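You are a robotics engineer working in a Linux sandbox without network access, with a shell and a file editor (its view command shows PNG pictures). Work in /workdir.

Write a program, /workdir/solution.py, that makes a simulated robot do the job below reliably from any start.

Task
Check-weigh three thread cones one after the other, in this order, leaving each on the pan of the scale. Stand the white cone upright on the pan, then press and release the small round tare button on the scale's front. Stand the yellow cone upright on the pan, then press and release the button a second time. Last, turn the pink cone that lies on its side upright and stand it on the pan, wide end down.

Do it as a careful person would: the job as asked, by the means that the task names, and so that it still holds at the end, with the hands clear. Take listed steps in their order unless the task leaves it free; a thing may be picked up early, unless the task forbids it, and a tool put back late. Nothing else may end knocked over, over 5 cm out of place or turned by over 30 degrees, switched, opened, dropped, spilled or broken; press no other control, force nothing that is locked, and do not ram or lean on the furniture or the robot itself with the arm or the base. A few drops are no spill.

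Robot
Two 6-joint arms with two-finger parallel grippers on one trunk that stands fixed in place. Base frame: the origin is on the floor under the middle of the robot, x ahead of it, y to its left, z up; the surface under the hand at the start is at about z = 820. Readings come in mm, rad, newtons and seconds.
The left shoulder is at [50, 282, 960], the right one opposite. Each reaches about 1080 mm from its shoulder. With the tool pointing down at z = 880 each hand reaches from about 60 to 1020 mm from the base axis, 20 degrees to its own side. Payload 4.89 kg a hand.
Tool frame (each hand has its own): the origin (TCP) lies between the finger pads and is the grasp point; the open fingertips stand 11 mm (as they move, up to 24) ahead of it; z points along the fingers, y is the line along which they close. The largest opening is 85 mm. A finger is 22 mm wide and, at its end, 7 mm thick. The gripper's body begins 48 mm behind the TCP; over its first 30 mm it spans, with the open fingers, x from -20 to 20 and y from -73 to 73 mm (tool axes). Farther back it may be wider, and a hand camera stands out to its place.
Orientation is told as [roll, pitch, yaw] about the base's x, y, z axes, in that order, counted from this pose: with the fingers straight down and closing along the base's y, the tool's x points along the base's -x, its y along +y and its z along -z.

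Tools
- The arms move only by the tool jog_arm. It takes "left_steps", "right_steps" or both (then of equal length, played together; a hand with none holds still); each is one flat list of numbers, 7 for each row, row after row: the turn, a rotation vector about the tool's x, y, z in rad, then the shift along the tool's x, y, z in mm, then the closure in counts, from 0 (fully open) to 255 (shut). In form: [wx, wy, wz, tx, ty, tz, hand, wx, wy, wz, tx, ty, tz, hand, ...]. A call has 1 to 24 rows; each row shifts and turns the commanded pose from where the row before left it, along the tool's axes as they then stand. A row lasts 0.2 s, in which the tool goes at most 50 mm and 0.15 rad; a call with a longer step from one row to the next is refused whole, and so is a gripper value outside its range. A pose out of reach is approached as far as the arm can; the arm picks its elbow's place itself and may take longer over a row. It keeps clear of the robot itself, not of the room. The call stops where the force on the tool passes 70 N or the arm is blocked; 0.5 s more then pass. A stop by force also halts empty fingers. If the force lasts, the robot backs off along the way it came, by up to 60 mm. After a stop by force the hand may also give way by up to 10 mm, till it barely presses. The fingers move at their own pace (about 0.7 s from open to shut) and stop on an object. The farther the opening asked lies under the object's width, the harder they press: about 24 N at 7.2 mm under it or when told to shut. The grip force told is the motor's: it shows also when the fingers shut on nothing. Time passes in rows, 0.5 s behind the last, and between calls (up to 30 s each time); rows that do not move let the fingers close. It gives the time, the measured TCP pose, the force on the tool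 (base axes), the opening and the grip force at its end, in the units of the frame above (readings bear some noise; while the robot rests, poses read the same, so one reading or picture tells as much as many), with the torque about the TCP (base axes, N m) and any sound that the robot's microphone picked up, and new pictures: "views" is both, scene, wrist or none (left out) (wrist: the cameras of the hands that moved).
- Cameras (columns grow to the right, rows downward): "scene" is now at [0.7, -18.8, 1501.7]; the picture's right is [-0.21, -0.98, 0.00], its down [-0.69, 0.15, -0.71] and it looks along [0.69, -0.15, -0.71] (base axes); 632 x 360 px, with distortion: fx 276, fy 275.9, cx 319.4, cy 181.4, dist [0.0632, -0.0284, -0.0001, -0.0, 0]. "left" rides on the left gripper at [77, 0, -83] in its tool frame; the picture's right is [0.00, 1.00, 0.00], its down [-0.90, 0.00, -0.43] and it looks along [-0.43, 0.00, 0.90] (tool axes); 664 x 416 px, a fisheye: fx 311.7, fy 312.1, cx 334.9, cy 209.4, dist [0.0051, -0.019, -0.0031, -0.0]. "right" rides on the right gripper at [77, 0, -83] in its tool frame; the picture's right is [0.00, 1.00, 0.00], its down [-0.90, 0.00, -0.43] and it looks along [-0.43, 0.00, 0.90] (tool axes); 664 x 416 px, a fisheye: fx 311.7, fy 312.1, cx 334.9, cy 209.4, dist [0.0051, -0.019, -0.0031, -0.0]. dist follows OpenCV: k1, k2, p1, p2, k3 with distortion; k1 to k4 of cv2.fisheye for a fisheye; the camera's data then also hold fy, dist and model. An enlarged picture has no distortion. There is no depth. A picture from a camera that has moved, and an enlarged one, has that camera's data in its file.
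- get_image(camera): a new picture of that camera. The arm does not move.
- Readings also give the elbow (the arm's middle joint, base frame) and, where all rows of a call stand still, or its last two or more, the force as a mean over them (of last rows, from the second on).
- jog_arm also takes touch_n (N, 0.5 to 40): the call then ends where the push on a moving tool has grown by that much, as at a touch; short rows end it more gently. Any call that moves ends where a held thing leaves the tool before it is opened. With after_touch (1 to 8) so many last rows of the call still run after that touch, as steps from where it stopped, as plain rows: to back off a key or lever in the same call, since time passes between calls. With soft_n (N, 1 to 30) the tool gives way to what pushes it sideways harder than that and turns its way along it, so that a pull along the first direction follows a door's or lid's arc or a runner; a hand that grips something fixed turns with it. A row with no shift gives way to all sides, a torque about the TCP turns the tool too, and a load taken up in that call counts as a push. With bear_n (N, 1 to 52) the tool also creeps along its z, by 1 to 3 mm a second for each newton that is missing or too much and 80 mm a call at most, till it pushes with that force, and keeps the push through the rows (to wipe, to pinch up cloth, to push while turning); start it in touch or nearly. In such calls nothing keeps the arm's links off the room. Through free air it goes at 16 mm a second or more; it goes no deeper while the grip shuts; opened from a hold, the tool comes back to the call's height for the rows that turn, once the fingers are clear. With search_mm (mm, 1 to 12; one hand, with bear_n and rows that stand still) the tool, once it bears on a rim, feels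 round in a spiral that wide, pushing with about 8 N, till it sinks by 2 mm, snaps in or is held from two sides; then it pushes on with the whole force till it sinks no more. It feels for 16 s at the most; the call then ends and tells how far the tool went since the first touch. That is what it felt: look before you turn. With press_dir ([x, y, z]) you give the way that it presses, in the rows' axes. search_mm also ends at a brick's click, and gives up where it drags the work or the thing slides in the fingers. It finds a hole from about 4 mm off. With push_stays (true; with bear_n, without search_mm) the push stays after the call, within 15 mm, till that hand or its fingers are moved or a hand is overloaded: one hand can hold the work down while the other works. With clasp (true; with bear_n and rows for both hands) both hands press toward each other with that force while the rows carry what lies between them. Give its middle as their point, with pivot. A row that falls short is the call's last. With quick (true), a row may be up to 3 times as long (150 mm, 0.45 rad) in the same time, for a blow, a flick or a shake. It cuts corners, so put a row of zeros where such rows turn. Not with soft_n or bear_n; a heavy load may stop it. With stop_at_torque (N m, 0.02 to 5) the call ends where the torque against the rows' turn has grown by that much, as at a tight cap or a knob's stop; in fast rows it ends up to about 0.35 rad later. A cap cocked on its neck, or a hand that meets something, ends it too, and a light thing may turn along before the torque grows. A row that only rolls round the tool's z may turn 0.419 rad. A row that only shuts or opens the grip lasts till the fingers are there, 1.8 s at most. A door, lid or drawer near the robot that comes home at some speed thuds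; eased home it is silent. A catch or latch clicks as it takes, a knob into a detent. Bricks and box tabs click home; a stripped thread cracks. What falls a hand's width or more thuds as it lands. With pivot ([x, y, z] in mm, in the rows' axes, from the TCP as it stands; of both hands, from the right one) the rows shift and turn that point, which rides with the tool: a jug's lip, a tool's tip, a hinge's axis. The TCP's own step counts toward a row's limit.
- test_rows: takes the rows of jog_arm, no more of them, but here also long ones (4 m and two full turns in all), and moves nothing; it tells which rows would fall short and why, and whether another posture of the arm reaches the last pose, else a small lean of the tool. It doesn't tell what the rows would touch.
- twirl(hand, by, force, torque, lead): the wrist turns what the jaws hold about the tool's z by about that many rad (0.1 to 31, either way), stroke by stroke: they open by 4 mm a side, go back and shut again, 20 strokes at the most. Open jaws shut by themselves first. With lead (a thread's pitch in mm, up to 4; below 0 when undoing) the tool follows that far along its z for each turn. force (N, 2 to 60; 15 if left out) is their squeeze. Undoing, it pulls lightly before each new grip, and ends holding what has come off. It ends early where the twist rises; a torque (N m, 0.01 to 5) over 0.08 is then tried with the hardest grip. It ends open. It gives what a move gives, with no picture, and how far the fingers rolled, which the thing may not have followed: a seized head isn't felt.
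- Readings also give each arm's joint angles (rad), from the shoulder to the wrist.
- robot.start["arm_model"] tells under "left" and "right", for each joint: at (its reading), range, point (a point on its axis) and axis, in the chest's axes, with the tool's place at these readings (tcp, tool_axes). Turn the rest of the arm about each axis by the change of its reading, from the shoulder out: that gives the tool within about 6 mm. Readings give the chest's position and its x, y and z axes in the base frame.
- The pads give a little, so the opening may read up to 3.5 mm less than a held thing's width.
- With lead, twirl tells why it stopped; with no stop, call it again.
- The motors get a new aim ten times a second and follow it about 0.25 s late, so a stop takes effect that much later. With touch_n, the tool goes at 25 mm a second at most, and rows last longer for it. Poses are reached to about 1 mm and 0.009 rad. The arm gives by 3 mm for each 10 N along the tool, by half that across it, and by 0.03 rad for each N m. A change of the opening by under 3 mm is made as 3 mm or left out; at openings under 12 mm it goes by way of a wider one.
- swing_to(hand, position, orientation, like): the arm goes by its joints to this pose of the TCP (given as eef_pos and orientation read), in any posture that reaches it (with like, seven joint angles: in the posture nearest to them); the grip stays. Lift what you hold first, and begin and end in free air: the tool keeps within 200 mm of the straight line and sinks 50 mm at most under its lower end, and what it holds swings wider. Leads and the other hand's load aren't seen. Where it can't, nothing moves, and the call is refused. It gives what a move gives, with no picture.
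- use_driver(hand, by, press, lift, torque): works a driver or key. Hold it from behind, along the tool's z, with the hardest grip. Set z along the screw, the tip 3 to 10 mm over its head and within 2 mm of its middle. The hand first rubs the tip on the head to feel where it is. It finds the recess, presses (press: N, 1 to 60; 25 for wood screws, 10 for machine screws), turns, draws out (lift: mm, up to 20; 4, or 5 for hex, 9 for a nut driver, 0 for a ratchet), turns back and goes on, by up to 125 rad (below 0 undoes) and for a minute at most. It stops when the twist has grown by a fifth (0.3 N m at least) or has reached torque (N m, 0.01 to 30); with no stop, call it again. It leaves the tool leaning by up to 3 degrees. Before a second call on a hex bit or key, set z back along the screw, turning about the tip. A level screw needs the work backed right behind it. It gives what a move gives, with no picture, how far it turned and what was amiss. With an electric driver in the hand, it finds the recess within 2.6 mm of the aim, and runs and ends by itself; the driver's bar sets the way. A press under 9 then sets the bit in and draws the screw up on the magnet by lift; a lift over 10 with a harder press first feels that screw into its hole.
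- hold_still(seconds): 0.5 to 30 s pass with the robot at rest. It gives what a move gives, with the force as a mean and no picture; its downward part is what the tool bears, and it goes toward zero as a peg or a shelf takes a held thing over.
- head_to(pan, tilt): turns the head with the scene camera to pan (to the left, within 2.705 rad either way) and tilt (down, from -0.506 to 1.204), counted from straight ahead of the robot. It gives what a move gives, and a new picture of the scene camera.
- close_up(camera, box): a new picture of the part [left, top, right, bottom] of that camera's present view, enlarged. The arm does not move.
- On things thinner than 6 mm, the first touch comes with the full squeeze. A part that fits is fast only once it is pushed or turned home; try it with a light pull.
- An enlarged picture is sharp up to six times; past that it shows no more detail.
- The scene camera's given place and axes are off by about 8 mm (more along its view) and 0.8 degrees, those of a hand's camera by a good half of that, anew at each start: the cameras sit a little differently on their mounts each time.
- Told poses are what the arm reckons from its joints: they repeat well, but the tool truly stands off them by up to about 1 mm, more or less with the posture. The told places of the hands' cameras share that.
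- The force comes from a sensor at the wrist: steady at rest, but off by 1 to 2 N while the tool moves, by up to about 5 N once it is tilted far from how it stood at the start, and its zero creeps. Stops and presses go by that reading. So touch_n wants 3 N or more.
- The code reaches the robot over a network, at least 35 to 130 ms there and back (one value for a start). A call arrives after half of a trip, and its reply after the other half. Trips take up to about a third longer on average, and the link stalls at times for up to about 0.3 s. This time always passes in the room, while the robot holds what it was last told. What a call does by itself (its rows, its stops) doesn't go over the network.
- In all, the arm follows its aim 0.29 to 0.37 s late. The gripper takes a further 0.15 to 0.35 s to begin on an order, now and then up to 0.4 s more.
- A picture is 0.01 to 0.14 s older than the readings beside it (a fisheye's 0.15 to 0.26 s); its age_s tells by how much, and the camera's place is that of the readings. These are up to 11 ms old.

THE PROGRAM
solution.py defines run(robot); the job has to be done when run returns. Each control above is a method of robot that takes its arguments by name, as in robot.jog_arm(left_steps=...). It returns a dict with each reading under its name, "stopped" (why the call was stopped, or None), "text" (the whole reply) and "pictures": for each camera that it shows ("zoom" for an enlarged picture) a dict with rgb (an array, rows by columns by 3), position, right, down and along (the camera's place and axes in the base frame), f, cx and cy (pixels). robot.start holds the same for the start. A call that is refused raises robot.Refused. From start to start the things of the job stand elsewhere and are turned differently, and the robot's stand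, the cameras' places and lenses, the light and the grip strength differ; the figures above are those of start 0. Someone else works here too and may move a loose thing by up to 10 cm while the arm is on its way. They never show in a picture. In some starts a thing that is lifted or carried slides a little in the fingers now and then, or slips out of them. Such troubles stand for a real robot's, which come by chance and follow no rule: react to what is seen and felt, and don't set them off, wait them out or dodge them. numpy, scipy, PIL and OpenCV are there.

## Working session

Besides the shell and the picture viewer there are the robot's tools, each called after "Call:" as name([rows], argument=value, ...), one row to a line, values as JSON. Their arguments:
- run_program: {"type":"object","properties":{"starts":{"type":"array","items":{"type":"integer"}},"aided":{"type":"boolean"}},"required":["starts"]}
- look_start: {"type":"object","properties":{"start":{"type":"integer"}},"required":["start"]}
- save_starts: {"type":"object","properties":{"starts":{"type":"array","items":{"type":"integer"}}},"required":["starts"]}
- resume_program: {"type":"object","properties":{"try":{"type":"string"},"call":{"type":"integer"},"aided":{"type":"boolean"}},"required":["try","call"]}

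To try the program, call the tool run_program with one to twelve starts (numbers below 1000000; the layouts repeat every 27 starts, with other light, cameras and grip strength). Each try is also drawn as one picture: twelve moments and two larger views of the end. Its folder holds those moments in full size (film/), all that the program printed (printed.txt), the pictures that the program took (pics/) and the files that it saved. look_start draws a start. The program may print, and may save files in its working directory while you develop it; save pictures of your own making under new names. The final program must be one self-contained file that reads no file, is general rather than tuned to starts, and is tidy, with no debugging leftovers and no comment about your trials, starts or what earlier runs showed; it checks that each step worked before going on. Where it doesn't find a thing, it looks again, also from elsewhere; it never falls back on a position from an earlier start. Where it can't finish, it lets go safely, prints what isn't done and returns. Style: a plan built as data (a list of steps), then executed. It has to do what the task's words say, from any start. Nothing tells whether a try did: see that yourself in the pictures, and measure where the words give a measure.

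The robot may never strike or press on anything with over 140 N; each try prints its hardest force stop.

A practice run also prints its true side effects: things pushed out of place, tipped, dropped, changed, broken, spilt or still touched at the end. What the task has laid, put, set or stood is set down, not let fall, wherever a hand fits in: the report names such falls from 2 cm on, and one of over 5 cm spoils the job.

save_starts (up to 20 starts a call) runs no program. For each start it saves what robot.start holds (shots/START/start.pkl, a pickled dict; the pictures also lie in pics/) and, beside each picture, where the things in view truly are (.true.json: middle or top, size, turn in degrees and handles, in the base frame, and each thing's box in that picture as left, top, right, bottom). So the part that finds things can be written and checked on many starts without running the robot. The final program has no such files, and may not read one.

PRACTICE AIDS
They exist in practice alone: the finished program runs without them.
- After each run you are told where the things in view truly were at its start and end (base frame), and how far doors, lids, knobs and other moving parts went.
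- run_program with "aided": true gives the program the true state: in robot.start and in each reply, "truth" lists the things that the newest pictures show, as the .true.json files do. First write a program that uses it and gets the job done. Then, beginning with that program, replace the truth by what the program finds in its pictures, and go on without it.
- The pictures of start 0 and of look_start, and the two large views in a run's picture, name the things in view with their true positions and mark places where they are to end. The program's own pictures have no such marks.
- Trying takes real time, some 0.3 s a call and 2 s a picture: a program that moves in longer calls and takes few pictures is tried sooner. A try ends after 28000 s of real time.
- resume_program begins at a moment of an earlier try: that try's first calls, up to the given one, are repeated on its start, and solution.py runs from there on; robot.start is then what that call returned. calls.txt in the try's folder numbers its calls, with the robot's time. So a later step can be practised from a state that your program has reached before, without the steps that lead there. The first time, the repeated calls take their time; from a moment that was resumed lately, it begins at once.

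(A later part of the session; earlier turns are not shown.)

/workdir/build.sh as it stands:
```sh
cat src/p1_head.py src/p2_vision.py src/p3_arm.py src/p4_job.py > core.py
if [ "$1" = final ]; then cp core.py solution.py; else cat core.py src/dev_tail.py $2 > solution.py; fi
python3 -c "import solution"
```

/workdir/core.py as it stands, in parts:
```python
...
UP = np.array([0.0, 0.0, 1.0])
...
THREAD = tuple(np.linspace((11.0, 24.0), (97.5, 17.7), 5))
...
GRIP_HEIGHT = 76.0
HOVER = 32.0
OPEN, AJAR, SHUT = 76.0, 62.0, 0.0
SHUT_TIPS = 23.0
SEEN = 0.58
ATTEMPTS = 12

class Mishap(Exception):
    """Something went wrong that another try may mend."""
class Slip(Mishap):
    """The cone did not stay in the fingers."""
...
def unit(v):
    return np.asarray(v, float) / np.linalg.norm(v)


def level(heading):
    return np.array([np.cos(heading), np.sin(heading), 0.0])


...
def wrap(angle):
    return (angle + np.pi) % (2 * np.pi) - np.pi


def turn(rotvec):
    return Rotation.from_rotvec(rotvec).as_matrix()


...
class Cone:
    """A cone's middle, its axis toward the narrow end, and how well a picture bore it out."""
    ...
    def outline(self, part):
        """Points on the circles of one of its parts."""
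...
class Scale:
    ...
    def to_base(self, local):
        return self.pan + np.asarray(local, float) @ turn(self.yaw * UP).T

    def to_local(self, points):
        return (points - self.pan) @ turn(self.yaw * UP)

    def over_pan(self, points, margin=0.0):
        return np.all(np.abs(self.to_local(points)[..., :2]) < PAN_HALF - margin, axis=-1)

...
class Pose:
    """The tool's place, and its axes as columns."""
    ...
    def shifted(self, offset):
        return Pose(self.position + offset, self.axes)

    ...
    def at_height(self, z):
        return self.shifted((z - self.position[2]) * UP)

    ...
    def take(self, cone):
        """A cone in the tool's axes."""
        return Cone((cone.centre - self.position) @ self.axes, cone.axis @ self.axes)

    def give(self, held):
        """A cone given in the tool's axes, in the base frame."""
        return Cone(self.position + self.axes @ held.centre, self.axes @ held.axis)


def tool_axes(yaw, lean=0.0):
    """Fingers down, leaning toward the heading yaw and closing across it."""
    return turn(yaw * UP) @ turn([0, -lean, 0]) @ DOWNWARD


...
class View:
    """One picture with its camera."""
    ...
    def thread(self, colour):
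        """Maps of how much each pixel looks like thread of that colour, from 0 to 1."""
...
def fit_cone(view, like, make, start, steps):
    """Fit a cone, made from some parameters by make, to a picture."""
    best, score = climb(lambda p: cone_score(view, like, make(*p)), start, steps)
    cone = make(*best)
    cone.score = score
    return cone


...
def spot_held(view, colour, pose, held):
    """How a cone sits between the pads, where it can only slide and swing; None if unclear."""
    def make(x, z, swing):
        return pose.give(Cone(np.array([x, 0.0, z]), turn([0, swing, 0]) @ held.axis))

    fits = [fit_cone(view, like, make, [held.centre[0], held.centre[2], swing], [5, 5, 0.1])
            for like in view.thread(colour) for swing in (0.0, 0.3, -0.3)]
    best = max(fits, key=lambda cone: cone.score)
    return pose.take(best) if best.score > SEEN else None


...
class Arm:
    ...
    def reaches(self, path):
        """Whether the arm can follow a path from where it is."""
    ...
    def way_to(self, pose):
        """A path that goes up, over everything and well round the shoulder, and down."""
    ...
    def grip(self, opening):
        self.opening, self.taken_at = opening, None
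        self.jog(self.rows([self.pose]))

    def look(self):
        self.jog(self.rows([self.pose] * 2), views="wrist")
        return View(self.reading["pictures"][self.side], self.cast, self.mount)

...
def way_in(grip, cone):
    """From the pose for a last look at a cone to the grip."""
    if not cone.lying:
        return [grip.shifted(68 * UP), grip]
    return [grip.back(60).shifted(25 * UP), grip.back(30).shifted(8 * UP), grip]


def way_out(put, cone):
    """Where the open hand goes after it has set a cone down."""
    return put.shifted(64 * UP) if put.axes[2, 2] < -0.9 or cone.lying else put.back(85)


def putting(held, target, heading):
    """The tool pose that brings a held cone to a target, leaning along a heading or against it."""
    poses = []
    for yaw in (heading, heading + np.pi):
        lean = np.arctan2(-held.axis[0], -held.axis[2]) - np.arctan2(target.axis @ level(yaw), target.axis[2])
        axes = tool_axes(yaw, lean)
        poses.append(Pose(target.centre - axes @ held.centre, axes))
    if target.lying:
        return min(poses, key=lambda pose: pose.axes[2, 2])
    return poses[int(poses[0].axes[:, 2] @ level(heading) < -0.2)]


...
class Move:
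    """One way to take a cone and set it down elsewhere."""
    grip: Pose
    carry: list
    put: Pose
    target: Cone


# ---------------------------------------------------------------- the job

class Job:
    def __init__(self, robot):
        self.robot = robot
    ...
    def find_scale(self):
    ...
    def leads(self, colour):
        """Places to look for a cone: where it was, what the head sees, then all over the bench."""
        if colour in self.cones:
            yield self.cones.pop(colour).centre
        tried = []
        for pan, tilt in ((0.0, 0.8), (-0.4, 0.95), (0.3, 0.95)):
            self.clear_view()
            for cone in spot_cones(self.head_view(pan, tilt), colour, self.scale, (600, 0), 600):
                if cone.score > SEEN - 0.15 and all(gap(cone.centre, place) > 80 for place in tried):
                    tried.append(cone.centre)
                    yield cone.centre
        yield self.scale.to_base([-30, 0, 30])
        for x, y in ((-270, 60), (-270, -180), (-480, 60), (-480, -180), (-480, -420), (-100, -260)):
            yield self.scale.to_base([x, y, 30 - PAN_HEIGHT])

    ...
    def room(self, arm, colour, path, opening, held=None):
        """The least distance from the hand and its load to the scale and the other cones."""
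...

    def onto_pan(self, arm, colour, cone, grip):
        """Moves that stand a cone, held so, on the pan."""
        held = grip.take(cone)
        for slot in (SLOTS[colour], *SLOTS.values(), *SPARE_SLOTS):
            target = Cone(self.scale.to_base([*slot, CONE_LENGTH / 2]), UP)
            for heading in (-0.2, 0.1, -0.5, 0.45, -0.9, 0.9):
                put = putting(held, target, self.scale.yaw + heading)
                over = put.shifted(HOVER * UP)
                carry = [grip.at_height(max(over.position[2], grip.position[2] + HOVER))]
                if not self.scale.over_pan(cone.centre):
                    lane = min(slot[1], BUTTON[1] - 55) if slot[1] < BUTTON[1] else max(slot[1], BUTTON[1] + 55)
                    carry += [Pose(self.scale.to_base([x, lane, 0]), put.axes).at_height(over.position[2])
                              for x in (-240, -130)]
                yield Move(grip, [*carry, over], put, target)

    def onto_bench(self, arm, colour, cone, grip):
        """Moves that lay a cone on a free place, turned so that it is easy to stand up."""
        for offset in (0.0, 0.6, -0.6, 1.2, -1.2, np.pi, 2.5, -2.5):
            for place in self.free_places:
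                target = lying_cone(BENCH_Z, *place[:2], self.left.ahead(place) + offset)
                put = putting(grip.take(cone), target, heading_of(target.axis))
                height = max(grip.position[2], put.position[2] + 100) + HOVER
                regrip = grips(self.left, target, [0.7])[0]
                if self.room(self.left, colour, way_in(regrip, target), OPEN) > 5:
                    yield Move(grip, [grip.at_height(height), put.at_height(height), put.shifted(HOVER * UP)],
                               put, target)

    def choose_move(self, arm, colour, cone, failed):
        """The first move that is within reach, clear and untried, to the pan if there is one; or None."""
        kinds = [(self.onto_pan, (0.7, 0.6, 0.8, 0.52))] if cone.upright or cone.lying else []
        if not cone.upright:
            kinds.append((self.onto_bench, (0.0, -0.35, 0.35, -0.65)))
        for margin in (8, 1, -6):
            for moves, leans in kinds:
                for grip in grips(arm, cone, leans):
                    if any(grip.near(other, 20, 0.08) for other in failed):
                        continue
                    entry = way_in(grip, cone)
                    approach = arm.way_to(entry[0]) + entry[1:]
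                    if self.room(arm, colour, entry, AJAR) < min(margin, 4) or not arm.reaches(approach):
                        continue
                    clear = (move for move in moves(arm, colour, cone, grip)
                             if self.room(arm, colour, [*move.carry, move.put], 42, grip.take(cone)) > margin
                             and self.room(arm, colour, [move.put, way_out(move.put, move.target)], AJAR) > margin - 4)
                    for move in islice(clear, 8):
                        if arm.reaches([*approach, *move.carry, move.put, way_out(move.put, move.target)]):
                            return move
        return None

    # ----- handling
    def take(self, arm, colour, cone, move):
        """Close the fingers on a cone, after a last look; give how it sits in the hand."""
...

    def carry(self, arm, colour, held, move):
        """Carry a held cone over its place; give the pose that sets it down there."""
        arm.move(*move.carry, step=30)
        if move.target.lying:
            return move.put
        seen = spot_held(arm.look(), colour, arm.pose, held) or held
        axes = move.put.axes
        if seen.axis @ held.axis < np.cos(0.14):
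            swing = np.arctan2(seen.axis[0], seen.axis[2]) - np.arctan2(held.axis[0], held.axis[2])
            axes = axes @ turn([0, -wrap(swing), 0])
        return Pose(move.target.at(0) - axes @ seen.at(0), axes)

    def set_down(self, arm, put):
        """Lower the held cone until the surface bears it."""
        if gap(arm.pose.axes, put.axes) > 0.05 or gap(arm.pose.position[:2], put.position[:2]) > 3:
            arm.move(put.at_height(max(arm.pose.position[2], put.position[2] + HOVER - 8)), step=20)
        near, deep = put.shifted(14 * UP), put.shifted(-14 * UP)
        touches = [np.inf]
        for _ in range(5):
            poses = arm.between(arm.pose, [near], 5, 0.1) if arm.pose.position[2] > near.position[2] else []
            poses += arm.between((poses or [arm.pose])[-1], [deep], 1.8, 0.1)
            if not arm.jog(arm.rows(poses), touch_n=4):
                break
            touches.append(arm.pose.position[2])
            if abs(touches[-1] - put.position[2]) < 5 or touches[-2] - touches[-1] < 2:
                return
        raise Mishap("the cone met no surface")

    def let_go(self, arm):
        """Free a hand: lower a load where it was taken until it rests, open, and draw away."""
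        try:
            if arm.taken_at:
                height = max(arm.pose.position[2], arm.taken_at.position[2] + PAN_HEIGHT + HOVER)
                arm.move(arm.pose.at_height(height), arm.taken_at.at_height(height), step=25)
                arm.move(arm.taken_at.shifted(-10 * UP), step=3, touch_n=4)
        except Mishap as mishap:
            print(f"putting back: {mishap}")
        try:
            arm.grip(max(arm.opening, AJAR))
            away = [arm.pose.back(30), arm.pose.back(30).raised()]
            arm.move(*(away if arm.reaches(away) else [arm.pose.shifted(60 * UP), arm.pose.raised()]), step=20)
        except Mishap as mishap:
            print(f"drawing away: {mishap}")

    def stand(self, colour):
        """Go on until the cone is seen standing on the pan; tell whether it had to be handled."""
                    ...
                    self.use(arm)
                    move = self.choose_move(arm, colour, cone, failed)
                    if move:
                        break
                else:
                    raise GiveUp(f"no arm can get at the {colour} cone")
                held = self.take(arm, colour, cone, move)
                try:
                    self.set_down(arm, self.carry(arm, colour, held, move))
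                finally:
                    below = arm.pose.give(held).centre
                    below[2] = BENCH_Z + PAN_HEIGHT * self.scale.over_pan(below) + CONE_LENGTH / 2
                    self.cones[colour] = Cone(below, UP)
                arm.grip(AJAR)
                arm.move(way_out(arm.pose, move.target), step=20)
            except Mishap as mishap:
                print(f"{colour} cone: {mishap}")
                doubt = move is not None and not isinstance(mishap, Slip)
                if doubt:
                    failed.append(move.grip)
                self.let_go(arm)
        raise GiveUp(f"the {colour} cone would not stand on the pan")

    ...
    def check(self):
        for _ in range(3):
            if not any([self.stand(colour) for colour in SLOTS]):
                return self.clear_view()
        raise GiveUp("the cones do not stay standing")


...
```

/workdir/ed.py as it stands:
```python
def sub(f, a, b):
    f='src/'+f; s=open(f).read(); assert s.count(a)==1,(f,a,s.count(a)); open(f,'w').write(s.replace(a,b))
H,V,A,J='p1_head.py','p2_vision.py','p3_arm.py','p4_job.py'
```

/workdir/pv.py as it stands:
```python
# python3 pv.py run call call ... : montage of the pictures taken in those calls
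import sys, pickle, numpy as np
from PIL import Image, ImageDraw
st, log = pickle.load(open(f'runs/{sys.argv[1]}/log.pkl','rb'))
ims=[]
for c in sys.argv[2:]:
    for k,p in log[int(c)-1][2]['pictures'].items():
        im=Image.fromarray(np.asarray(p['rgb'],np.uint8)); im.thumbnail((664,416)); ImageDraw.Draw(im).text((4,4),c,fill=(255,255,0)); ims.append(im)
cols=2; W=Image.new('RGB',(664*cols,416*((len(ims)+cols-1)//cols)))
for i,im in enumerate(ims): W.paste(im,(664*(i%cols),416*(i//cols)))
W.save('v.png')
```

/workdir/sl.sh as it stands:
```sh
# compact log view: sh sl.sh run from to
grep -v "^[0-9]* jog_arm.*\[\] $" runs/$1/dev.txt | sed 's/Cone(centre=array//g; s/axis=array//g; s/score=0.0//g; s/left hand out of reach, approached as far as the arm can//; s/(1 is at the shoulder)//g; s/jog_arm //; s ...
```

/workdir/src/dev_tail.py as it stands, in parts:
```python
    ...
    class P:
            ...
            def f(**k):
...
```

View /workdir/v.png

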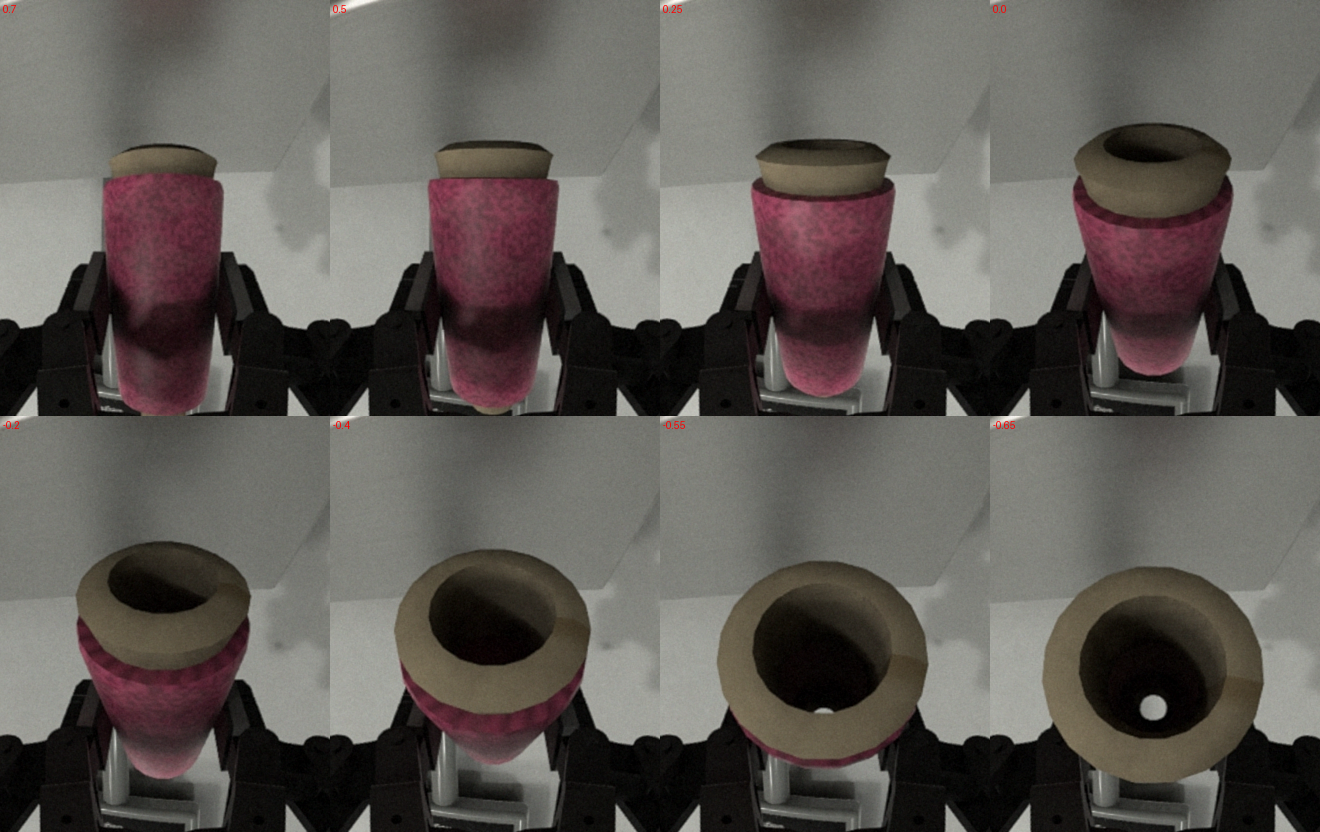

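```bash
cd /workdir && grep -c "slid in the fingers" runs/*/dev.txt | grep -v ":0"; cp -r src src_bak1; python3 - <<'EOF'
from ed import *
sub(V, '''    """How a cone sits between the pads, where it can only slide and swing; None if unclear."""
    def make(x, z, swing):
        return pose.give(Cone(np.array([x, 0.0, z]), turn([0, swing, 0]) @ held.axis))

    fits = [fit_cone(view, like, make, [held.centre[0], held.centre[2], swing], [5, 5, 0.1])
            for like in view.thread(colour) for swing in (0.0, 0.3, -0.3)]
    best = max(fits, key=lambda cone: cone.score)
    return pose.take(best) if best.score > SEEN else None
''', '''    """How a cone sits between the pads now, where it can only slide and swing."""
    def make(along, across, swing):
        axis = turn([0, swing, 0]) @ held.axis
        centre = np.clip(along, -60, 60) * axis + np.clip(across, -25, 25) * np.cross(axis, [0, 1, 0])
        return pose.give(Cone(centre, axis))

    by_its_top = held.axis[2] < -0.9
    starts = ([(-22, 0, swing) for swing in (0.0, 0.3, -0.3)] if by_its_top else
              [(along, 0, swing) for along in (0, 40) for swing in np.arange(-3, 3, 0.5)])
    best = max((fit_cone(view, like, make, start, [5, 5, 0.1]) for like in view.thread(colour) for start in starts),
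               key=lambda cone: cone.score)
    if best.score > SEEN - 0.15:
        return pose.take(best)
    if by_its_top:
        return held
    # Only the wide end, when it faces the camera, hides the thread.
    away = unit((pose.position - view.eye) @ pose.axes * [1, 0, 1])
    return Cone(40 * away, away)
''')
sub(J, '''        lean = np.arctan2(-held.axis[0], -held.axis[2]) - np.arctan2(target.axis @ level(yaw), target.axis[2])
        axes = tool_axes(yaw, lean)
        poses.append(Pose(target.centre - axes @ held.centre, axes))
    if target.lying:
        return min(poses, key=lambda pose: pose.axes[2, 2])
    return poses[int(poses[0].axes[:, 2] @ level(heading) < -0.2)]
''', '''        lean = wrap(np.arctan2(-held.axis[0], -held.axis[2]) - np.arctan2(target.axis @ level(yaw), target.axis[2]))
        axes = tool_axes(yaw, np.clip(lean, *LAYING_LEANS) if target.lying else lean)
        poses.append(Pose(target.centre - axes @ held.centre, axes))
    if target.lying:
        pose = max(poses, key=lambda pose: pose.give(held).axis @ target.axis)
        return pose.shifted((target.outline(THREAD)[:, 2].min() - pose.give(held).outline(THREAD)[:, 2].min()) * UP)
    return poses[int(poses[0].axes[:, 2] @ level(heading) < -0.2)]
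''')
sub(H, '''HOVER = 32.0
''', '''HOVER = 32.0
# How far the hand may lean at the bench, with its camera above and with it below.
LAYING_LEANS = (-1.1, 0.66)
MARGINS = (8, 1, -6)
''')
sub(J, '''    put: Pose
    target: Cone

''', '''    put: Pose
    target: Cone

    def suits(self, held):
        """Whether a cone, held so, would stay as it is put."""
        return self.target.lying or self.put.give(held).axis[2] > np.cos(0.15)

''')
sub(J, '''    def onto_bench(self''', '''    def off_pan(self, pose, height):
        """The way up to a height and, from over the pan, straight out to the scale's front."""
        path = [pose]
        if self.scale.over_pan(pose.position):
            path.append(Pose(self.scale.to_base([-240, self.scale.to_local(pose.position)[1], 0]), pose.axes))
        return [step.at_height(height) for step in path]

    def onto_bench(self''')
sub(J, '''                    yield Move(grip, [grip.at_height(height), put.at_height(height), put.shifted(HOVER * UP)],
                               put, target)
''', '''                    carry = [*self.off_pan(grip, height), put.at_height(height), put.shifted(HOVER * UP)]
                    yield Move(grip, carry, put, target)

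    def workable(self, arm, colour, held, moves, margin, approach=()):
        """The first of some moves that is clear and within reach; or None."""
        def clear(move):
            return (self.room(arm, colour, [*move.carry, move.put], 42, held) > margin
                    and self.room(arm, colour, [move.put, way_out(move.put, move.target)], AJAR) > margin - 4)

        for move in islice(filter(clear, moves), 8):
            if arm.reaches([*approach, *move.carry, move.put, way_out(move.put, move.target)]):
                return move
        return None
''')
sub(J, '''        """The first move that is within reach, clear and untried, to the pan if there is one; or None."""''', '''        """An untried way to take a cone and move it, to the pan if there is one; or None."""''')
sub(J, "        for margin in (8, 1, -6):\n", "        for margin in MARGINS:\n")
sub(J, '''                    clear = (move for move in moves(arm, colour, cone, grip)
                             if self.room(arm, colour, [*move.carry, move.put], 42, grip.take(cone)) > margin
                             and self.room(arm, colour, [move.put, way_out(move.put, move.target)], AJAR) > margin - 4)
                    for move in islice(clear, 8):
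                        if arm.reaches([*approach, *move.carry, move.put, way_out(move.put, move.target)]):
                            return move
        return None
''', '''                    move = self.workable(arm, colour, grip.take(cone), moves(colour, cone, grip), margin, approach)
                    if move:
                        return move
        return None

    def mend_move(self, arm, colour, held):
        """A new move for a cone that has swung in the fingers."""
        for margin in MARGINS:
            for moves in (self.onto_pan, self.onto_bench):
                move = self.workable(arm, colour, held, moves(colour, arm.pose.give(held), arm.pose), margin)
                if move:
                    return move
        raise Slip("the cone swung too far in the fingers")
''')
sub(J, "def onto_pan(self, arm, colour,", "def onto_pan(self, colour,")
sub(J, "def onto_bench(self, arm, colour,", "def onto_bench(self, colour,")
s=open('src/'+J).read()
a=s.index('    def carry(self'); b=s.index('    def let_go(self')
s=s[:a]+'''    def set_down(self, arm, put):
        """Lower the held cone until the surface bears it."""
        touches = [np.inf]
        while len(touches) < 6 and arm.move(put.shifted(-18 * UP), step=1.8, touch_n=4):
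            touches.append(arm.pose.position[2])
            if abs(touches[-1] - put.position[2]) < 5 or touches[-2] - touches[-1] < 2:
                return
        raise Mishap("the cone met no surface")

    def deliver(self, arm, colour, held, move):
        """Carry a cone and set it down, looking at how it sits before and after; give its place."""
        for _ in range(3):
            arm.move(*move.carry, step=30)
            held = spot_held(arm.look(), colour, arm.pose, held)
            if move.suits(held):
                self.set_down(arm, move.put)
                held = spot_held(arm.look(), colour, arm.pose, held)
                if move.suits(held):
                    return move.target
            print(f"{colour} cone: it swung in the fingers")
            move = self.mend_move(arm, colour, held)
        raise Slip("the cone keeps swinging in the fingers")

'''+s[b:]
open('src/'+J,'w').write(s)
sub(J, "arm.move(arm.pose.at_height(height), arm.taken_at.at_height(height), step=25)", "arm.move(*self.off_pan(arm.pose, height), arm.taken_at.at_height(height), step=25)")
sub(J, '''                    self.set_down(arm, self.carry(arm, colour, held, move))
                finally:
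                    below = arm.pose.give(held).centre
''', '''                    target = self.deliver(arm, colour, held, move)
                finally:
                    below = arm.pose.give(held).centre
''')
sub(J, "arm.move(way_out(arm.pose, move.target), step=20)", "arm.move(way_out(arm.pose, target), step=20)")
EOF
sh build.sh dev; cat > t8.py <<'EOF'
import pickle, numpy as np, time
import core
from core import *
from multiprocessing import Pool
ang=lambda a: np.arctan2(a[0],a[2])
D=pickle.load(open('held.pkl','rb'))
for lean,p,cast,mount,pos,axes,hc,ha,nc,na in pickle.load(open('runs/017_start18/swing.pkl','rb')):
    D.append(('swing',round(wrap(ang(ha)-ang(na)),2),'pink',p,cast,mount,pos,axes,nc,na))
def do(d):
    run,call,col,p,cast,mount,pos,axes,c,a=d
    sc=[]; f=core.fit_cone
    def fc(*k):
        r=f(*k); sc.append(r); return r
    core.fit_cone=fc
    t=time.process_time(); pose=Pose(pos,axes); r=spot_held(View(p,cast,mount),col,pose,Cone(c,a)); core.fit_cone=f
    b=max(sc,key=lambda x:x.score); o=max([x.score for x in sc if x.axis@b.axis<0.95] or [0])
    return f"{run[-7:]} {call} {col[0]} sw {wrap(ang(r.axis)-ang(a)):.2f} d {(r.centre-c)[[0,2]].round().astype(int).tolist()} sc {b.score:.2f}/{o:.2f} {time.process_time()-t:.1f}s"
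with Pool(4) as P:
    o=P.map(do,D)
for i in range(0,len(o),2): print(' | '.join(o[i:i+2]))
EOF
python3 t8.py
```

```text
_start5 77 w sw 0.03 d [0, 7] sc 0.85/0.00 0.6s | _start5 105 y sw -0.04 d [-1, 0] sc 0.81/0.00 0.3s
_start5 178 p sw 0.03 d [-1, 4] sc 0.85/0.78 5.0s | start10 34 w sw 0.04 d [0, 5] sc 0.84/0.00 0.8s
start10 60 y sw -0.01 d [-3, 4] sc 0.88/0.00 0.4s | start10 88 p sw -0.02 d [-3, 8] sc 0.87/0.80 3.7s
start12 34 w sw 0.05 d [-2, 5] sc 0.83/0.48 0.5s | start12 84 y sw -0.01 d [-2, 6] sc 0.88/0.00 0.3s
start12 125 p sw 0.02 d [-3, 5] sc 0.88/0.79 4.7s | _start3 73 w sw 0.02 d [0, 2] sc 0.70/0.00 0.5s
_start3 100 y sw -0.02 d [-2, 3] sc 0.87/0.00 0.5s | _start3 127 p sw 0.01 d [7, 10] sc 0.87/0.81 5.1s
_start4 34 w sw 0.04 d [0, 8] sc 0.66/0.00 0.7s | _start4 61 y sw -0.01 d [-4, 4] sc 0.90/0.00 0.4s
_start4 100 p sw 0.02 d [-1, 2] sc 0.76/0.63 5.0s | _start6 34 w sw 0.06 d [-1, 1] sc 0.87/0.46 0.5s
_start6 60 y sw -0.02 d [0, -2] sc 0.87/0.00 0.2s | _start6 87 p sw 0.03 d [2, 5] sc 0.87/0.78 4.3s
_start8 34 w sw 0.05 d [-1, 0] sc 0.84/0.00 0.5s | _start8 60 y sw -0.02 d [0, -2] sc 0.84/0.00 0.3s
_start8 99 p sw 0.05 d [0, 0] sc 0.85/0.78 4.7s | start11 52 w sw 0.02 d [-3, 9] sc 0.72/0.69 7.1s
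start11 97 y sw 0.02 d [-5, 11] sc 0.79/0.74 3.7s | start11 139 p sw 0.04 d [-4, 9] sc 0.85/0.78 3.7s
start14 48 w sw 0.03 d [-2, 9] sc 0.82/0.00 0.5s | _start7 52 w sw 0.02 d [-1, 2] sc 0.74/0.73 8.2s
_start7 98 y sw -0.02 d [-2, 5] sc 0.86/0.77 3.8s | _start7 140 p sw 0.00 d [-1, 3] sc 0.88/0.79 3.5s
_start9 52 w sw -2.09 d [21, 12] sc 0.68/0.68 9.0s | _start9 98 y sw -0.05 d [-4, 6] sc 0.79/0.75 3.3s
_start9 168 p sw 0.01 d [-1, 6] sc 0.85/0.76 3.5s | start13 85 w sw -2.11 d [20, 13] sc 0.73/0.73 6.7s
start13 112 y sw -0.03 d [-1, 0] sc 0.86/0.00 0.2s | start13 140 p sw 0.00 d [-3, 5] sc 0.86/0.77 3.2s
start16 96 w sw 0.13 d [2, 3] sc 0.71/0.69 9.3s | start16 123 y sw -0.05 d [1, -2] sc 0.79/0.00 0.2s
start16 150 p sw 0.04 d [0, 4] sc 0.85/0.79 4.1s | start17 64 w sw 0.02 d [3, -5] sc 0.81/0.45 0.7s
start17 92 y sw -0.02 d [1, -5] sc 0.84/0.00 0.2s | start17 120 p sw 0.01 d [4, 0] sc 0.85/0.78 4.7s
start18 34 w sw 0.04 d [0, 2] sc 0.76/0.00 0.4s | start18 61 y sw -0.03 d [-1, 1] sc 0.88/0.00 0.2s
start18 88 p sw 0.01 d [-2, 4] sc 0.85/0.77 3.4s | start19 34 w sw 0.02 d [-1, 9] sc 0.73/0.00 0.5s
start19 77 y sw -0.02 d [-4, 6] sc 0.87/0.00 0.3s | start19 106 p sw 1.38 d [-24, 23] sc 0.07/0.07 2.3s
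start19 141 p sw 0.06 d [-7, 10] sc 0.86/0.79 4.2s | start20 34 w sw 0.01 d [3, -7] sc 0.78/0.00 0.5s
start20 61 y sw -0.03 d [1, -7] sc 0.83/0.00 0.3s | start20 89 p sw 0.03 d [2, -4] sc 0.84/0.78 5.0s
start21 34 w sw 0.02 d [-2, 7] sc 0.74/0.47 0.6s | start21 62 y sw -0.00 d [-5, 10] sc 0.89/0.00 0.2s
start21 91 p sw 0.05 d [-9, 12] sc 0.85/0.78 3.1s | start22 36 w sw 0.04 d [0, 3] sc 0.74/0.41 0.5s
start22 78 y sw -0.02 d [-3, 4] sc 0.82/0.00 0.3s | start22 105 p sw 0.00 d [-1, 8] sc 0.86/0.77 3.1s
start23 34 w sw 0.13 d [-3, 1] sc 0.53/0.32 0.5s | start23 61 y sw -0.02 d [-3, 4] sc 0.89/0.00 0.3s
start23 89 p sw 0.00 d [-3, 8] sc 0.86/0.79 3.7s | start24 34 w sw -0.00 d [2, -2] sc 0.68/0.32 0.5s
start24 61 y sw -0.04 d [0, -1] sc 0.82/0.00 0.3s | start24 88 p sw 0.06 d [-2, 4] sc 0.84/0.78 3.2s
start25 34 w sw 0.02 d [2, -4] sc 0.80/0.45 0.6s | start25 62 y sw -0.03 d [2, -6] sc 0.84/0.00 0.3s
start25 90 p sw 0.03 d [5, 1] sc 0.85/0.79 3.9s | swing -0.0 p sw -0.02 d [-2, 5] sc 0.85/0.77 3.4s
swing 0.2 p sw 0.21 d [1, 5] sc 0.88/0.79 3.7s | swing 0.45 p sw 0.45 d [0, 5] sc 0.87/0.76 3.7s
swing 0.71 p sw 0.72 d [4, 4] sc 0.82/0.70 3.3s | swing 0.9 p sw 0.89 d [3, 4] sc 0.71/0.59 3.0s
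swing 1.1 p sw 1.39 d [-24, 24] sc 0.33/0.33 4.0s | swing 1.25 p sw 1.39 d [-24, 23] sc 0.09/0.09 3.2s
swing 1.35 p sw 1.39 d [-24, 23] sc 0.00/0.00 2.4s
```

```bash
cd /workdir && python3 - <<'EOF'
from ed import *
sub(V, '''              [(along, 0, swing) for along in (0, 40) for swing in np.arange(-3, 3, 0.5)])
    best = max((fit_cone(view, like, make, start, [5, 5, 0.1]) for like in view.thread(colour) for start in starts),
               key=lambda cone: cone.score)
    if best.score > SEEN - 0.15:
        return pose.take(best)
''', '''              [(along, 0, swing) for along in (0, 40) for swing in np.arange(-3, 3, 0.75)])
    fits = [fit_cone(view, like, make, start, [5, 5, 0.1]) for like in view.thread(colour) for start in starts]
    # A cone looks much the same either way round, so a close call goes to the smaller swing.
    best = max(fits, key=lambda cone: cone.score + 0.035 * pose.take(cone).axis @ held.axis)
    if best.score > GLIMPSED:
        return pose.take(best)
''')
sub(H, "SEEN = 0.58\n", "SEEN, GLIMPSED = 0.58, 0.43\n")
sub(J, "cone.score > SEEN - 0.15", "cone.score > GLIMPSED")
sub(J, "np.cos(0.15)", "np.cos(0.18)")
EOF
cat > e_swing2.py <<'EOF'

# test: the first grips on the pink cone are made swung and slid, unknown to the program
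def dev_run(robot):
    job = Job(robot); job.find_scale(); arm = job.left
    seed = int(robot.start['left_eef_pos'][0] * 10) % 1000
    for colour in ('white', 'yellow'): job.stand(colour)
    cases = [(1.35, -30), (0.7, 0), (0.25, 0), (1.1, 10)]
    orig = Job.take
    def take(self, arm, colour, cone, move):
        if not cases or not cone.lying: return orig(self, arm, colour, cone, move)
        swing, slide = cases.pop(0)
        nominal = move.grip.take(cone)
        g = Pose(move.grip.position + slide * cone.axis, move.grip.axes @ turn([0, -swing, 0]))
        if not arm.reaches(arm.way_to(way_in(g, cone)[0]) + way_in(g, cone)) or g.axes[2, 2] > -0.75:
            print('case not possible', swing); return orig(self, arm, colour, cone, move)
        globals()['SEEN'] = 0.1
        try: held = orig(self, arm, colour, cone, Move(g, [], None, None))
        finally: globals()['SEEN'] = 0.58
        print('case', swing, slide)
        return Cone(nominal.centre * [1, 0, 1], unit(nominal.axis * [1, 0, 1]))
    Job.take = take
    job.stand('pink'); job.check(); print('finished')
EOF
sh build.sh dev e_swing2.py; python3 t8.py | tr '|' '\n' | awk '{ if ($5>0.08 || $5<-0.08) print }'
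```

```text
start16 96 w sw 0.13 d [2, 3] sc 0.71/0.65 5.0s 
 start19 106 p sw 1.38 d [-24, 23] sc 0.07/0.03 2.3s
start23 34 w sw 0.13 d [-3, 1] sc 0.53/0.32 0.5s 
swing 0.2 p sw 0.21 d [1, 5] sc 0.88/0.79 2.8s 
 swing 0.45 p sw 0.45 d [0, 5] sc 0.87/0.76 3.1s
swing 0.71 p sw 0.72 d [4, 4] sc 0.82/0.70 2.6s 
 swing 0.9 p sw 0.90 d [3, 4] sc 0.71/0.59 2.3s
swing 1.1 p sw 1.39 d [-24, 24] sc 0.33/0.33 2.6s 
 swing 1.25 p sw 1.39 d [-24, 23] sc 0.09/0.09 2.2s
swing 1.35 p sw 1.39 d [-24, 23] sc 0.00/0.00 1.9s
```

Call:
run_program(starts=[18])

```text
start 18: the program ran to its end; ended at 174 s after 91 calls; force stops 0; side effects: none; picture: runs/018_start18/film.png
truly, at the start (base frame, mm): thread cone middle [405.0, 106.0, 874.0], turned -159.0 degrees; shop scale pan top [860.0, 120.0, 925.0], turned -90.0 degrees; shop scale tare button middle [696.0, 60.0, 884.0], slid to -0.0 (shut 0.0, open 2.0); thread cone middle [417.0, -29.0, 874.0], turned 88.0 degrees; thread cone middle [387.0, -219.0, 840.0], turned 180.0 degrees; rubber stamp middle [560.0, -170.0, 859.0], turned -90.0 degrees; spent cardboard core middle [560.0, 250.0, 874.0], turned 180.0 degrees; thread cone middle [560.0, -370.0, 874.0], turned -180.0 degrees; thread cone middle [720.0, -270.0, 874.0], turned 70.0 degrees; ink pad middle [710.0, -140.0, 828.0], turned -90.0 degrees; thread cone middle [640.0, -360.0, 874.0], turned -130.0 degrees; index card middle [555.0, -15.0, 821.0], turned -90.0 degrees; fresh shade label middle [645.0, -15.0, 822.0], turned -90.0 degrees; label backing card middle [645.0, -15.0, 821.0], turned -180.0 degrees; thread cone middle [720.0, -350.0, 874.0], turned -80.0 degrees; nail brush middle [570.0, 140.0, 837.0], turned -90.0 degrees
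truly, at the end (base frame, mm): thread cone middle [810.0, 35.0, 979.0], turned -144.0 degrees; shop scale pan top [860.0, 120.0, 925.0], turned -90.0 degrees; shop scale tare button middle [696.0, 60.0, 884.0], slid to -0.0 (shut 0.0, open 2.0); thread cone middle [810.0, 120.0, 979.0], turned 115.0 degrees; thread cone middle [817.0, 209.0, 979.0], turned 177.0 degrees; spent cardboard core middle [560.0, 250.0, 874.0], turned 180.0 degrees
truly, parts that move: shop scale tare button slides from 0 (shut) to 2 (open) mm: -0 at the start, -0 to -0 on the way, -0 at the end; supplies drawer slides from 0 (shut) to 320 (open) mm: 0 at the start, 0 to 0 on the way, 0 at the end; lid turns from 0 (shut) to 130 (open) degrees: -0 at the start, -0 to -0 on the way, -0 at the end; sample drawer slides from 0 (shut) to 320 (open) mm: 0 at the start, 0 to 0 on the way, 0 at the end; light switch rocker turns from -7 (shut) to 7 (open) degrees: 7 at the start, 7 to 7 on the way, 7 at the end
case not possible 1.35
finished
```

```bash
cd /workdir && ls runs | tail -3 && cat e_swing2.py && grep -n "spot_held\|PRINT\|test" runs/018_start18/dev.txt | cut -c1-200
```

```text
016_start25
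017_start18
018_start18

# test: the first grips on the pink cone are made swung and slid, unknown to the program
def dev_run(robot):
    job = Job(robot); job.find_scale(); arm = job.left
    seed = int(robot.start['left_eef_pos'][0] * 10) % 1000
    for colour in ('white', 'yellow'): job.stand(colour)
    cases = [(1.35, -30), (0.7, 0), (0.25, 0), (1.1, 10)]
    orig = Job.take
    def take(self, arm, colour, cone, move):
        if not cases or not cone.lying: return orig(self, arm, colour, cone, move)
        swing, slide = cases.pop(0)
        nominal = move.grip.take(cone)
        g = Pose(move.grip.position + slide * cone.axis, move.grip.axes @ turn([0, -swing, 0]))
        if not arm.reaches(arm.way_to(way_in(g, cone)[0]) + way_in(g, cone)) or g.axes[2, 2] > -0.75:
            print('case not possible', swing); return orig(self, arm, colour, cone, move)
        globals()['SEEN'] = 0.1
        try: held = orig(self, arm, colour, cone, Move(g, [], None, None))
        finally: globals()['SEEN'] = 0.58
        print('case', swing, slide)
        return Cone(nominal.centre * [1, 0, 1], unit(nominal.axis * [1, 0, 1]))
    Job.take = take
    job.stand('pink'); job.check(); print('finished')
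35:   > spot_held (Cone(centre=array([ 0.22,  0.  , 23.78]), axis=array([-0.04,  0.  , -1.  ]), score=0.0), Cone(centre=array([-0.02,  0.  , 22.3 ]), axis=array([-0.,  0., -1.]), score=0.0))
38:   > spot_held (Cone(centre=array([-0.35,  0.  , 24.39]), axis=array([-0.04,  0.  , -1.  ]), score=0.0), Cone(centre=array([ 0.22,  0.  , 23.78]), axis=array([-0.04,  0.  , -1.  ]), score=0.0))
41:39 test left hand would fall short: row 2, 3 (row 2: joint 3 at its end (1 is at the shoulder); short by 37.0 mm and 0.07 rad; no clear posture reaches the la
55:   > spot_held (Cone(centre=array([-1.53, -0.  , 23.34]), axis=array([ 0.02,  0.  , -1.  ]), score=0.0), Cone(centre=array([-0.58,  0.  , 22.5 ]), axis=array([ 0.,  0., -1.]), score=0.0))
58:   > spot_held (Cone(centre=array([-1.3 , -0.  , 23.14]), axis=array([ 0.02,  0.  , -1.  ]), score=0.0), Cone(centre=array([-1.53, -0.  , 23.34]), axis=array([ 0.02,  0.  , -1.  ]), score=0.0))
67:PRINT case not possible 1.35
76:   > spot_held (Cone(centre=array([-5.05,  0.  ,  9.79]), axis=array([-0.86,  0.  , -0.52]), score=0.0), Cone(centre=array([-3.56,  0.  ,  6.32]), axis=array([-0.85, -0.  , -0.53]), score=0.0))
79:   > spot_held (Cone(centre=array([-5.05,  0.  , 10.32]), axis=array([-0.85,  0.  , -0.53]), score=0.0), Cone(centre=array([-5.05,  0.  ,  9.79]), axis=array([-0.86,  0.  , -0.52]), score=0.0))
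85:81 test left hand would fall short: row 3, 4 (row 3: joint 3 at its end (1 is at the shoulder); short by 44.0 mm and 0.052 rad; no clear posture reaches the l
96:PRINT finished
```

```bash
cd /workdir && sed -i 's/(1.35, -30)/(1.28, -30)/' e_swing2.py && sh build.sh dev e_swing2.py
```

```text
(no output)
```

Call:
run_program(starts=[18])

```text
start 18: the program ran to its end; ended at 289 s after 136 calls; force stops 0; side effects: none; picture: runs/019_start18/film.png
truly, at the start (base frame, mm): thread cone middle [405.0, 106.0, 874.0], turned -159.0 degrees; shop scale pan top [860.0, 120.0, 925.0], turned -90.0 degrees; shop scale tare button middle [696.0, 60.0, 884.0], slid to -0.0 (shut 0.0, open 2.0); thread cone middle [417.0, -29.0, 874.0], turned 88.0 degrees; thread cone middle [387.0, -219.0, 840.0], turned 180.0 degrees; rubber stamp middle [560.0, -170.0, 859.0], turned -90.0 degrees; spent cardboard core middle [560.0, 250.0, 874.0], turned 180.0 degrees; thread cone middle [560.0, -370.0, 874.0], turned -180.0 degrees; thread cone middle [720.0, -270.0, 874.0], turned 70.0 degrees; ink pad middle [710.0, -140.0, 828.0], turned -90.0 degrees; thread cone middle [640.0, -360.0, 874.0], turned -130.0 degrees; index card middle [555.0, -15.0, 821.0], turned -90.0 degrees; fresh shade label middle [645.0, -15.0, 822.0], turned -90.0 degrees; label backing card middle [645.0, -15.0, 821.0], turned -180.0 degrees; thread cone middle [720.0, -350.0, 874.0], turned -80.0 degrees; nail brush middle [570.0, 140.0, 837.0], turned -90.0 degrees
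truly, at the end (base frame, mm): thread cone middle [810.0, 35.0, 979.0], turned -144.0 degrees; shop scale pan top [860.0, 120.0, 925.0], turned -90.0 degrees; shop scale tare button middle [696.0, 60.0, 884.0], slid to -0.0 (shut 0.0, open 2.0); thread cone middle [810.0, 122.0, 979.0], turned 115.0 degrees; thread cone middle [793.0, 233.0, 979.0], turned 138.0 degrees; spent cardboard core middle [560.0, 250.0, 874.0], turned 180.0 degrees
truly, parts that move: shop scale tare button slides from 0 (shut) to 2 (open) mm: -0 at the start, -0 to -0 on the way, -0 at the end; supplies drawer slides from 0 (shut) to 320 (open) mm: 0 at the start, 0 to 0 on the way, 0 at the end; lid turns from 0 (shut) to 130 (open) degrees: -0 at the start, -0 to -0 on the way, -0 at the end; light switch rocker turns from -7 (shut) to 7 (open) degrees: 7 at the start, 7 to 7 on the way, 7 at the end
case 1.28 -30
pink cone: it swung in the fingers
case 0.7 0
pink cone: it swung in the fingers
case 0.25 0
pink cone: it swung in the fingers
finished
```

```bash
cd /workdir && sh sl.sh 019_start18 "case 1.28" "finished" 150 | grep -v "test\|spot_again" | sed 's/stopped in row/stop/; s/(left hand): the force on the tool//'
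```

```text
PRINT case 1.28 -30
75 141.2 l [808.1, 210.6, 1007.3] [-0.009, -1.012, -0.187] w 45.5 F [-1.9, -1.1, -1.9] ['left'] 
   > spot_held (([-26.89,  -0.  ,  29.62]), ([-0.67, -0.  ,  0.74]), ), ([-3.26,  0.  ,  6.19]), ([-0.85, -0.  , -0.53]), ))
PRINT pink cone: it swung in the fingers
78 150.9 l [368.1, 124.1, 882.9] [0.004, -0.661, -0.45] w 45.5 F [-1.1, -0.6, -1.1] ['left'] 
   > spot_held (([-27.04,  -0.  ,  29.48]), ([-0.68, -0.  ,  0.74]), ), ([-26.89,  -0.  ,  29.62]), ([-0.67, -0.  ,  0.74]), ))
79 160.4 l [368.7, 124.4, 849.8] [0.004, -0.661, -0.452] w 45.5 F [-1.4, -1.1, 0.1] [] ["stop 20  changed 
80 161.5 l [368.7, 124.4, 849.8] [0.004, -0.661, -0.452] w 45.5 F [-1.1, -1.2, -0.2] ['left'] 
   > spot_held (([-26.9,  -0. ,  29.6]), ([-0.67, -0.  ,  0.74]), ), ([-27.04,  -0.  ,  29.48]), ([-0.68, -0.  ,  0.74]), ))
85 171.3 l [374.8, 122.4, 1064.8] [0.001, -0.003, -0.441] w 62.0 F [-0.4, 0.0, 0.4] ['left'] 
   > spot_cones ('pink', [([391.8, 111.9, 840.5], -26, 0.81), ([387.4, 113.5, 840.5], 163, 0.59), ([378.1, 119.1, 874.0], 'up', 0.44)])
90 175.5 l [388.3, 113.0, 932.5] [-0.005, -0.068, -0.455] w 75.9 F [-0.4, -0.2, 0.1] ['left'] 
PRINT case 0.7 0
95 190.1 l [808.5, 209.4, 1009.4] [0.007, -1.016, -0.2] w 41.1 F [-2.2, -1.0, -2.1] ['left'] 
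   > spot_held (([-0.42,  0.  , 11.87]), ([-0.99, -0.  ,  0.15]), ), ([-3.26,  0.  ,  6.19]), ([-0.85,  0.  , -0.53]), ))
PRINT pink cone: it swung in the fingers
98 201.5 l [402.7, 107.7, 883.3] [0.0, -0.089, -0.454] w 41.1 F [-0.1, -0.4, -0.6] ['left'] 
   > spot_held (([ 1.09, -0.  , 10.36]), ([-0.98, -0.  ,  0.18]), ), ([-0.42,  0.  , 11.87]), ([-0.99, -0.  ,  0.15]), ))
99 212.9 l [403.3, 107.3, 848.2] [-0.005, -0.08, -0.445] w 41.1 F [0.1, -0.3, 0.6] [] ["stop 24  changed b
100 214.1 l [403.3, 107.3, 848.2] [-0.005, -0.08, -0.445] w 41.1 F [-0.1, 0.1, 0.5] ['left'] 
   > spot_held (([ 1.72, -0.  ,  9.55]), ([-0.98, -0.  ,  0.18]), ), ([ 1.09, -0.  , 10.36]), ([-0.98, -0.  ,  0.18]), ))
105 224.6 l [407.0, 105.2, 1065.1] [0.003, 0.0, -0.454] w 62.0 F [-0.3, -0.3, 0.2] ['left'] 
   > spot_cones ('pink', [([400.3, 108.1, 840.5], -25, 0.82), ([397.9, 108.7, 840.5], 163, 0.61), ([385.1, 115.8, 874.0], 'up', 0.43)])
110 229.2 l [421.0, 98.0, 928.2] [0.004, 0.375, -0.443] w 75.9 F [0.6, 0.5, 0.9] ['left'] 
PRINT case 0.25 0
115 244.1 l [808.1, 210.9, 1009.4] [-0.01, -1.019, -0.189] w 42.5 F [-2.6, -0.7, -2.1] ['left'] 
   > spot_held (([-4.28, -0.  , 10.94]), ([-0.95,  0.  , -0.3 ]), ), ([-3.26, -0.  ,  6.19]), ([-0.85, -0.  , -0.53]), ))
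PRINT pink cone: it swung in the fingers
118 250.8 l [787.6, 238.6, 1007.6] [0.003, -1.259, -0.897] w 42.5 F [-1.8, -1.5, -0.8] ['left'] 
   > spot_held (([-4.16, -0.  , 11.22]), ([-0.96, -0.  , -0.29]), ), ([-4.28, -0.  , 10.94]), ([-0.95,  0.  , -0.3 ]), ))
119 258.9 l [788.1, 238.9, 980.1] [0.003, -1.26, -0.895] w 42.5 F [-1.5, -1.2, 0.7] [] ["stop 18  changed 
120 260.1 l [788.1, 238.9, 980.1] [0.004, -1.26, -0.897] w 42.5 F [-1.4, -0.7, 0.5] ['left'] 
   > spot_held (([-4.08, -0.  , 11.  ]), ([-0.96, -0.  , -0.28]), ), ([-4.16, -0.  , 11.22]), ([-0.96, -0.  , -0.29]), ))
125 272.9 l [792.8, 233.6, 1119.4] [0.005, 0.0, -0.07] w 62.0 F [-0.1, 0.4, 0.0] ['left'] 
   > spot_cones ('pink', [([793.1, 232.8, 979.0], 'up', 0.83), ([792.1, 232.1, 945.5], 176, 0.39), ([805.6, 224.9, 945.5], -31, 0.35)])
129 276.7 l [752.0, 53.0, 1105.4] [-0.005, -0.449, -0.312] w 62.0 F [-0.9, -0.1, -0.3] ['left'] 
   > spot_cones ('white', [([809.2, 34.4, 979.0], 'up', 0.8), ([809.2, 34.2, 979.0], 'up', 0.8), ([795.9, 39.0, 979.0], 'inv', 0.56)])
132 282.4 l [810.0, 121.7, 1119.0] [0.0, -0.007, -0.217] w 62.0 F [-0.2, 0.0, 0.4] ['left'] 
   > spot_cones ('yellow', [([810.2, 122.0, 979.0], 'up', 0.73), ([817.9, 120.3, 979.0], 'inv', 0.37), ([809.1, 120.8, 945.5], 169, 0.36)])
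135 285.8 l [792.6, 232.9, 1119.1] [0.0, 0.005, -0.07] w 62.0 F [-0.3, 0.1, -0.1] ['left'] 
   > spot_cones ('pink', [([793.3, 233.0, 979.0], 'up', 0.83), ([807.1, 237.5, 945.5], 24, 0.34), ([801.9, 231.4, 979.0], 'inv', 0.34)])
PRINT finished
```

```bash
cd /workdir && grep "spot_cones ('yellow" runs/019_start18/dev.txt | cut -c1-90; grep "spot_cones ('yellow" runs/018_start18/dev.txt | cut -c1-90; sed -n '/^11[5-9] /p' runs/019_start18/dev.txt | cut -c1-160; python3 pv.py 019_start18 75 80 115 120
```

```text
   > spot_cones ('yellow', [([415.7, -21.9, 874.0], 'up', 0.8), ([409.5, -19.6, 874.0], 'i
   > spot_cones ('yellow', [([416.3, -29.5, 874.0], 'up', 0.86), ([413.0, -28.8, 840.5], 1
   > spot_cones ('yellow', [([809.5, 121.8, 979.0], 'up', 0.74), ([818.5, 119.6, 979.0], '
   > spot_cones ('yellow', [([810.2, 122.0, 979.0], 'up', 0.73), ([817.9, 120.3, 979.0], '
   > spot_cones ('yellow', [([417.0, -24.3, 874.0], 'up', 0.8), ([410.4, -23.2, 874.0], 'i
   > spot_cones ('yellow', [([415.7, -29.7, 874.0], 'up', 0.86), ([411.7, -28.2, 840.5], 1
   > spot_cones ('yellow', [([809.6, 119.6, 979.0], 'up', 0.74), ([809.5, 118.6, 945.5], 1
   > spot_cones ('yellow', [([810.0, 119.7, 979.0], 'up', 0.74), ([811.1, 118.4, 945.5], 1
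115 jog_arm 244.1 l [808.1, 210.9, 1009.4] [-0.01, -1.019, -0.189] w 42.5 F [-2.6, -0.7, -2.1] ['left'] 
117 jog_arm 249.6 l [787.5, 238.8, 1007.9] [0.005, -1.259, -0.899] w 42.5 F [-1.6, -1.5, -1.1] [] 
118 jog_arm 250.8 l [787.6, 238.6, 1007.6] [0.003, -1.259, -0.897] w 42.5 F [-1.8, -1.5, -0.8] ['left'] 
119 jog_arm 258.9 l [788.1, 238.9, 980.1] [0.003, -1.26, -0.895] w 42.5 F [-1.5, -1.2, 0.7] [] ["stopped in row 18 (left hand): the force on the tool changed by
```

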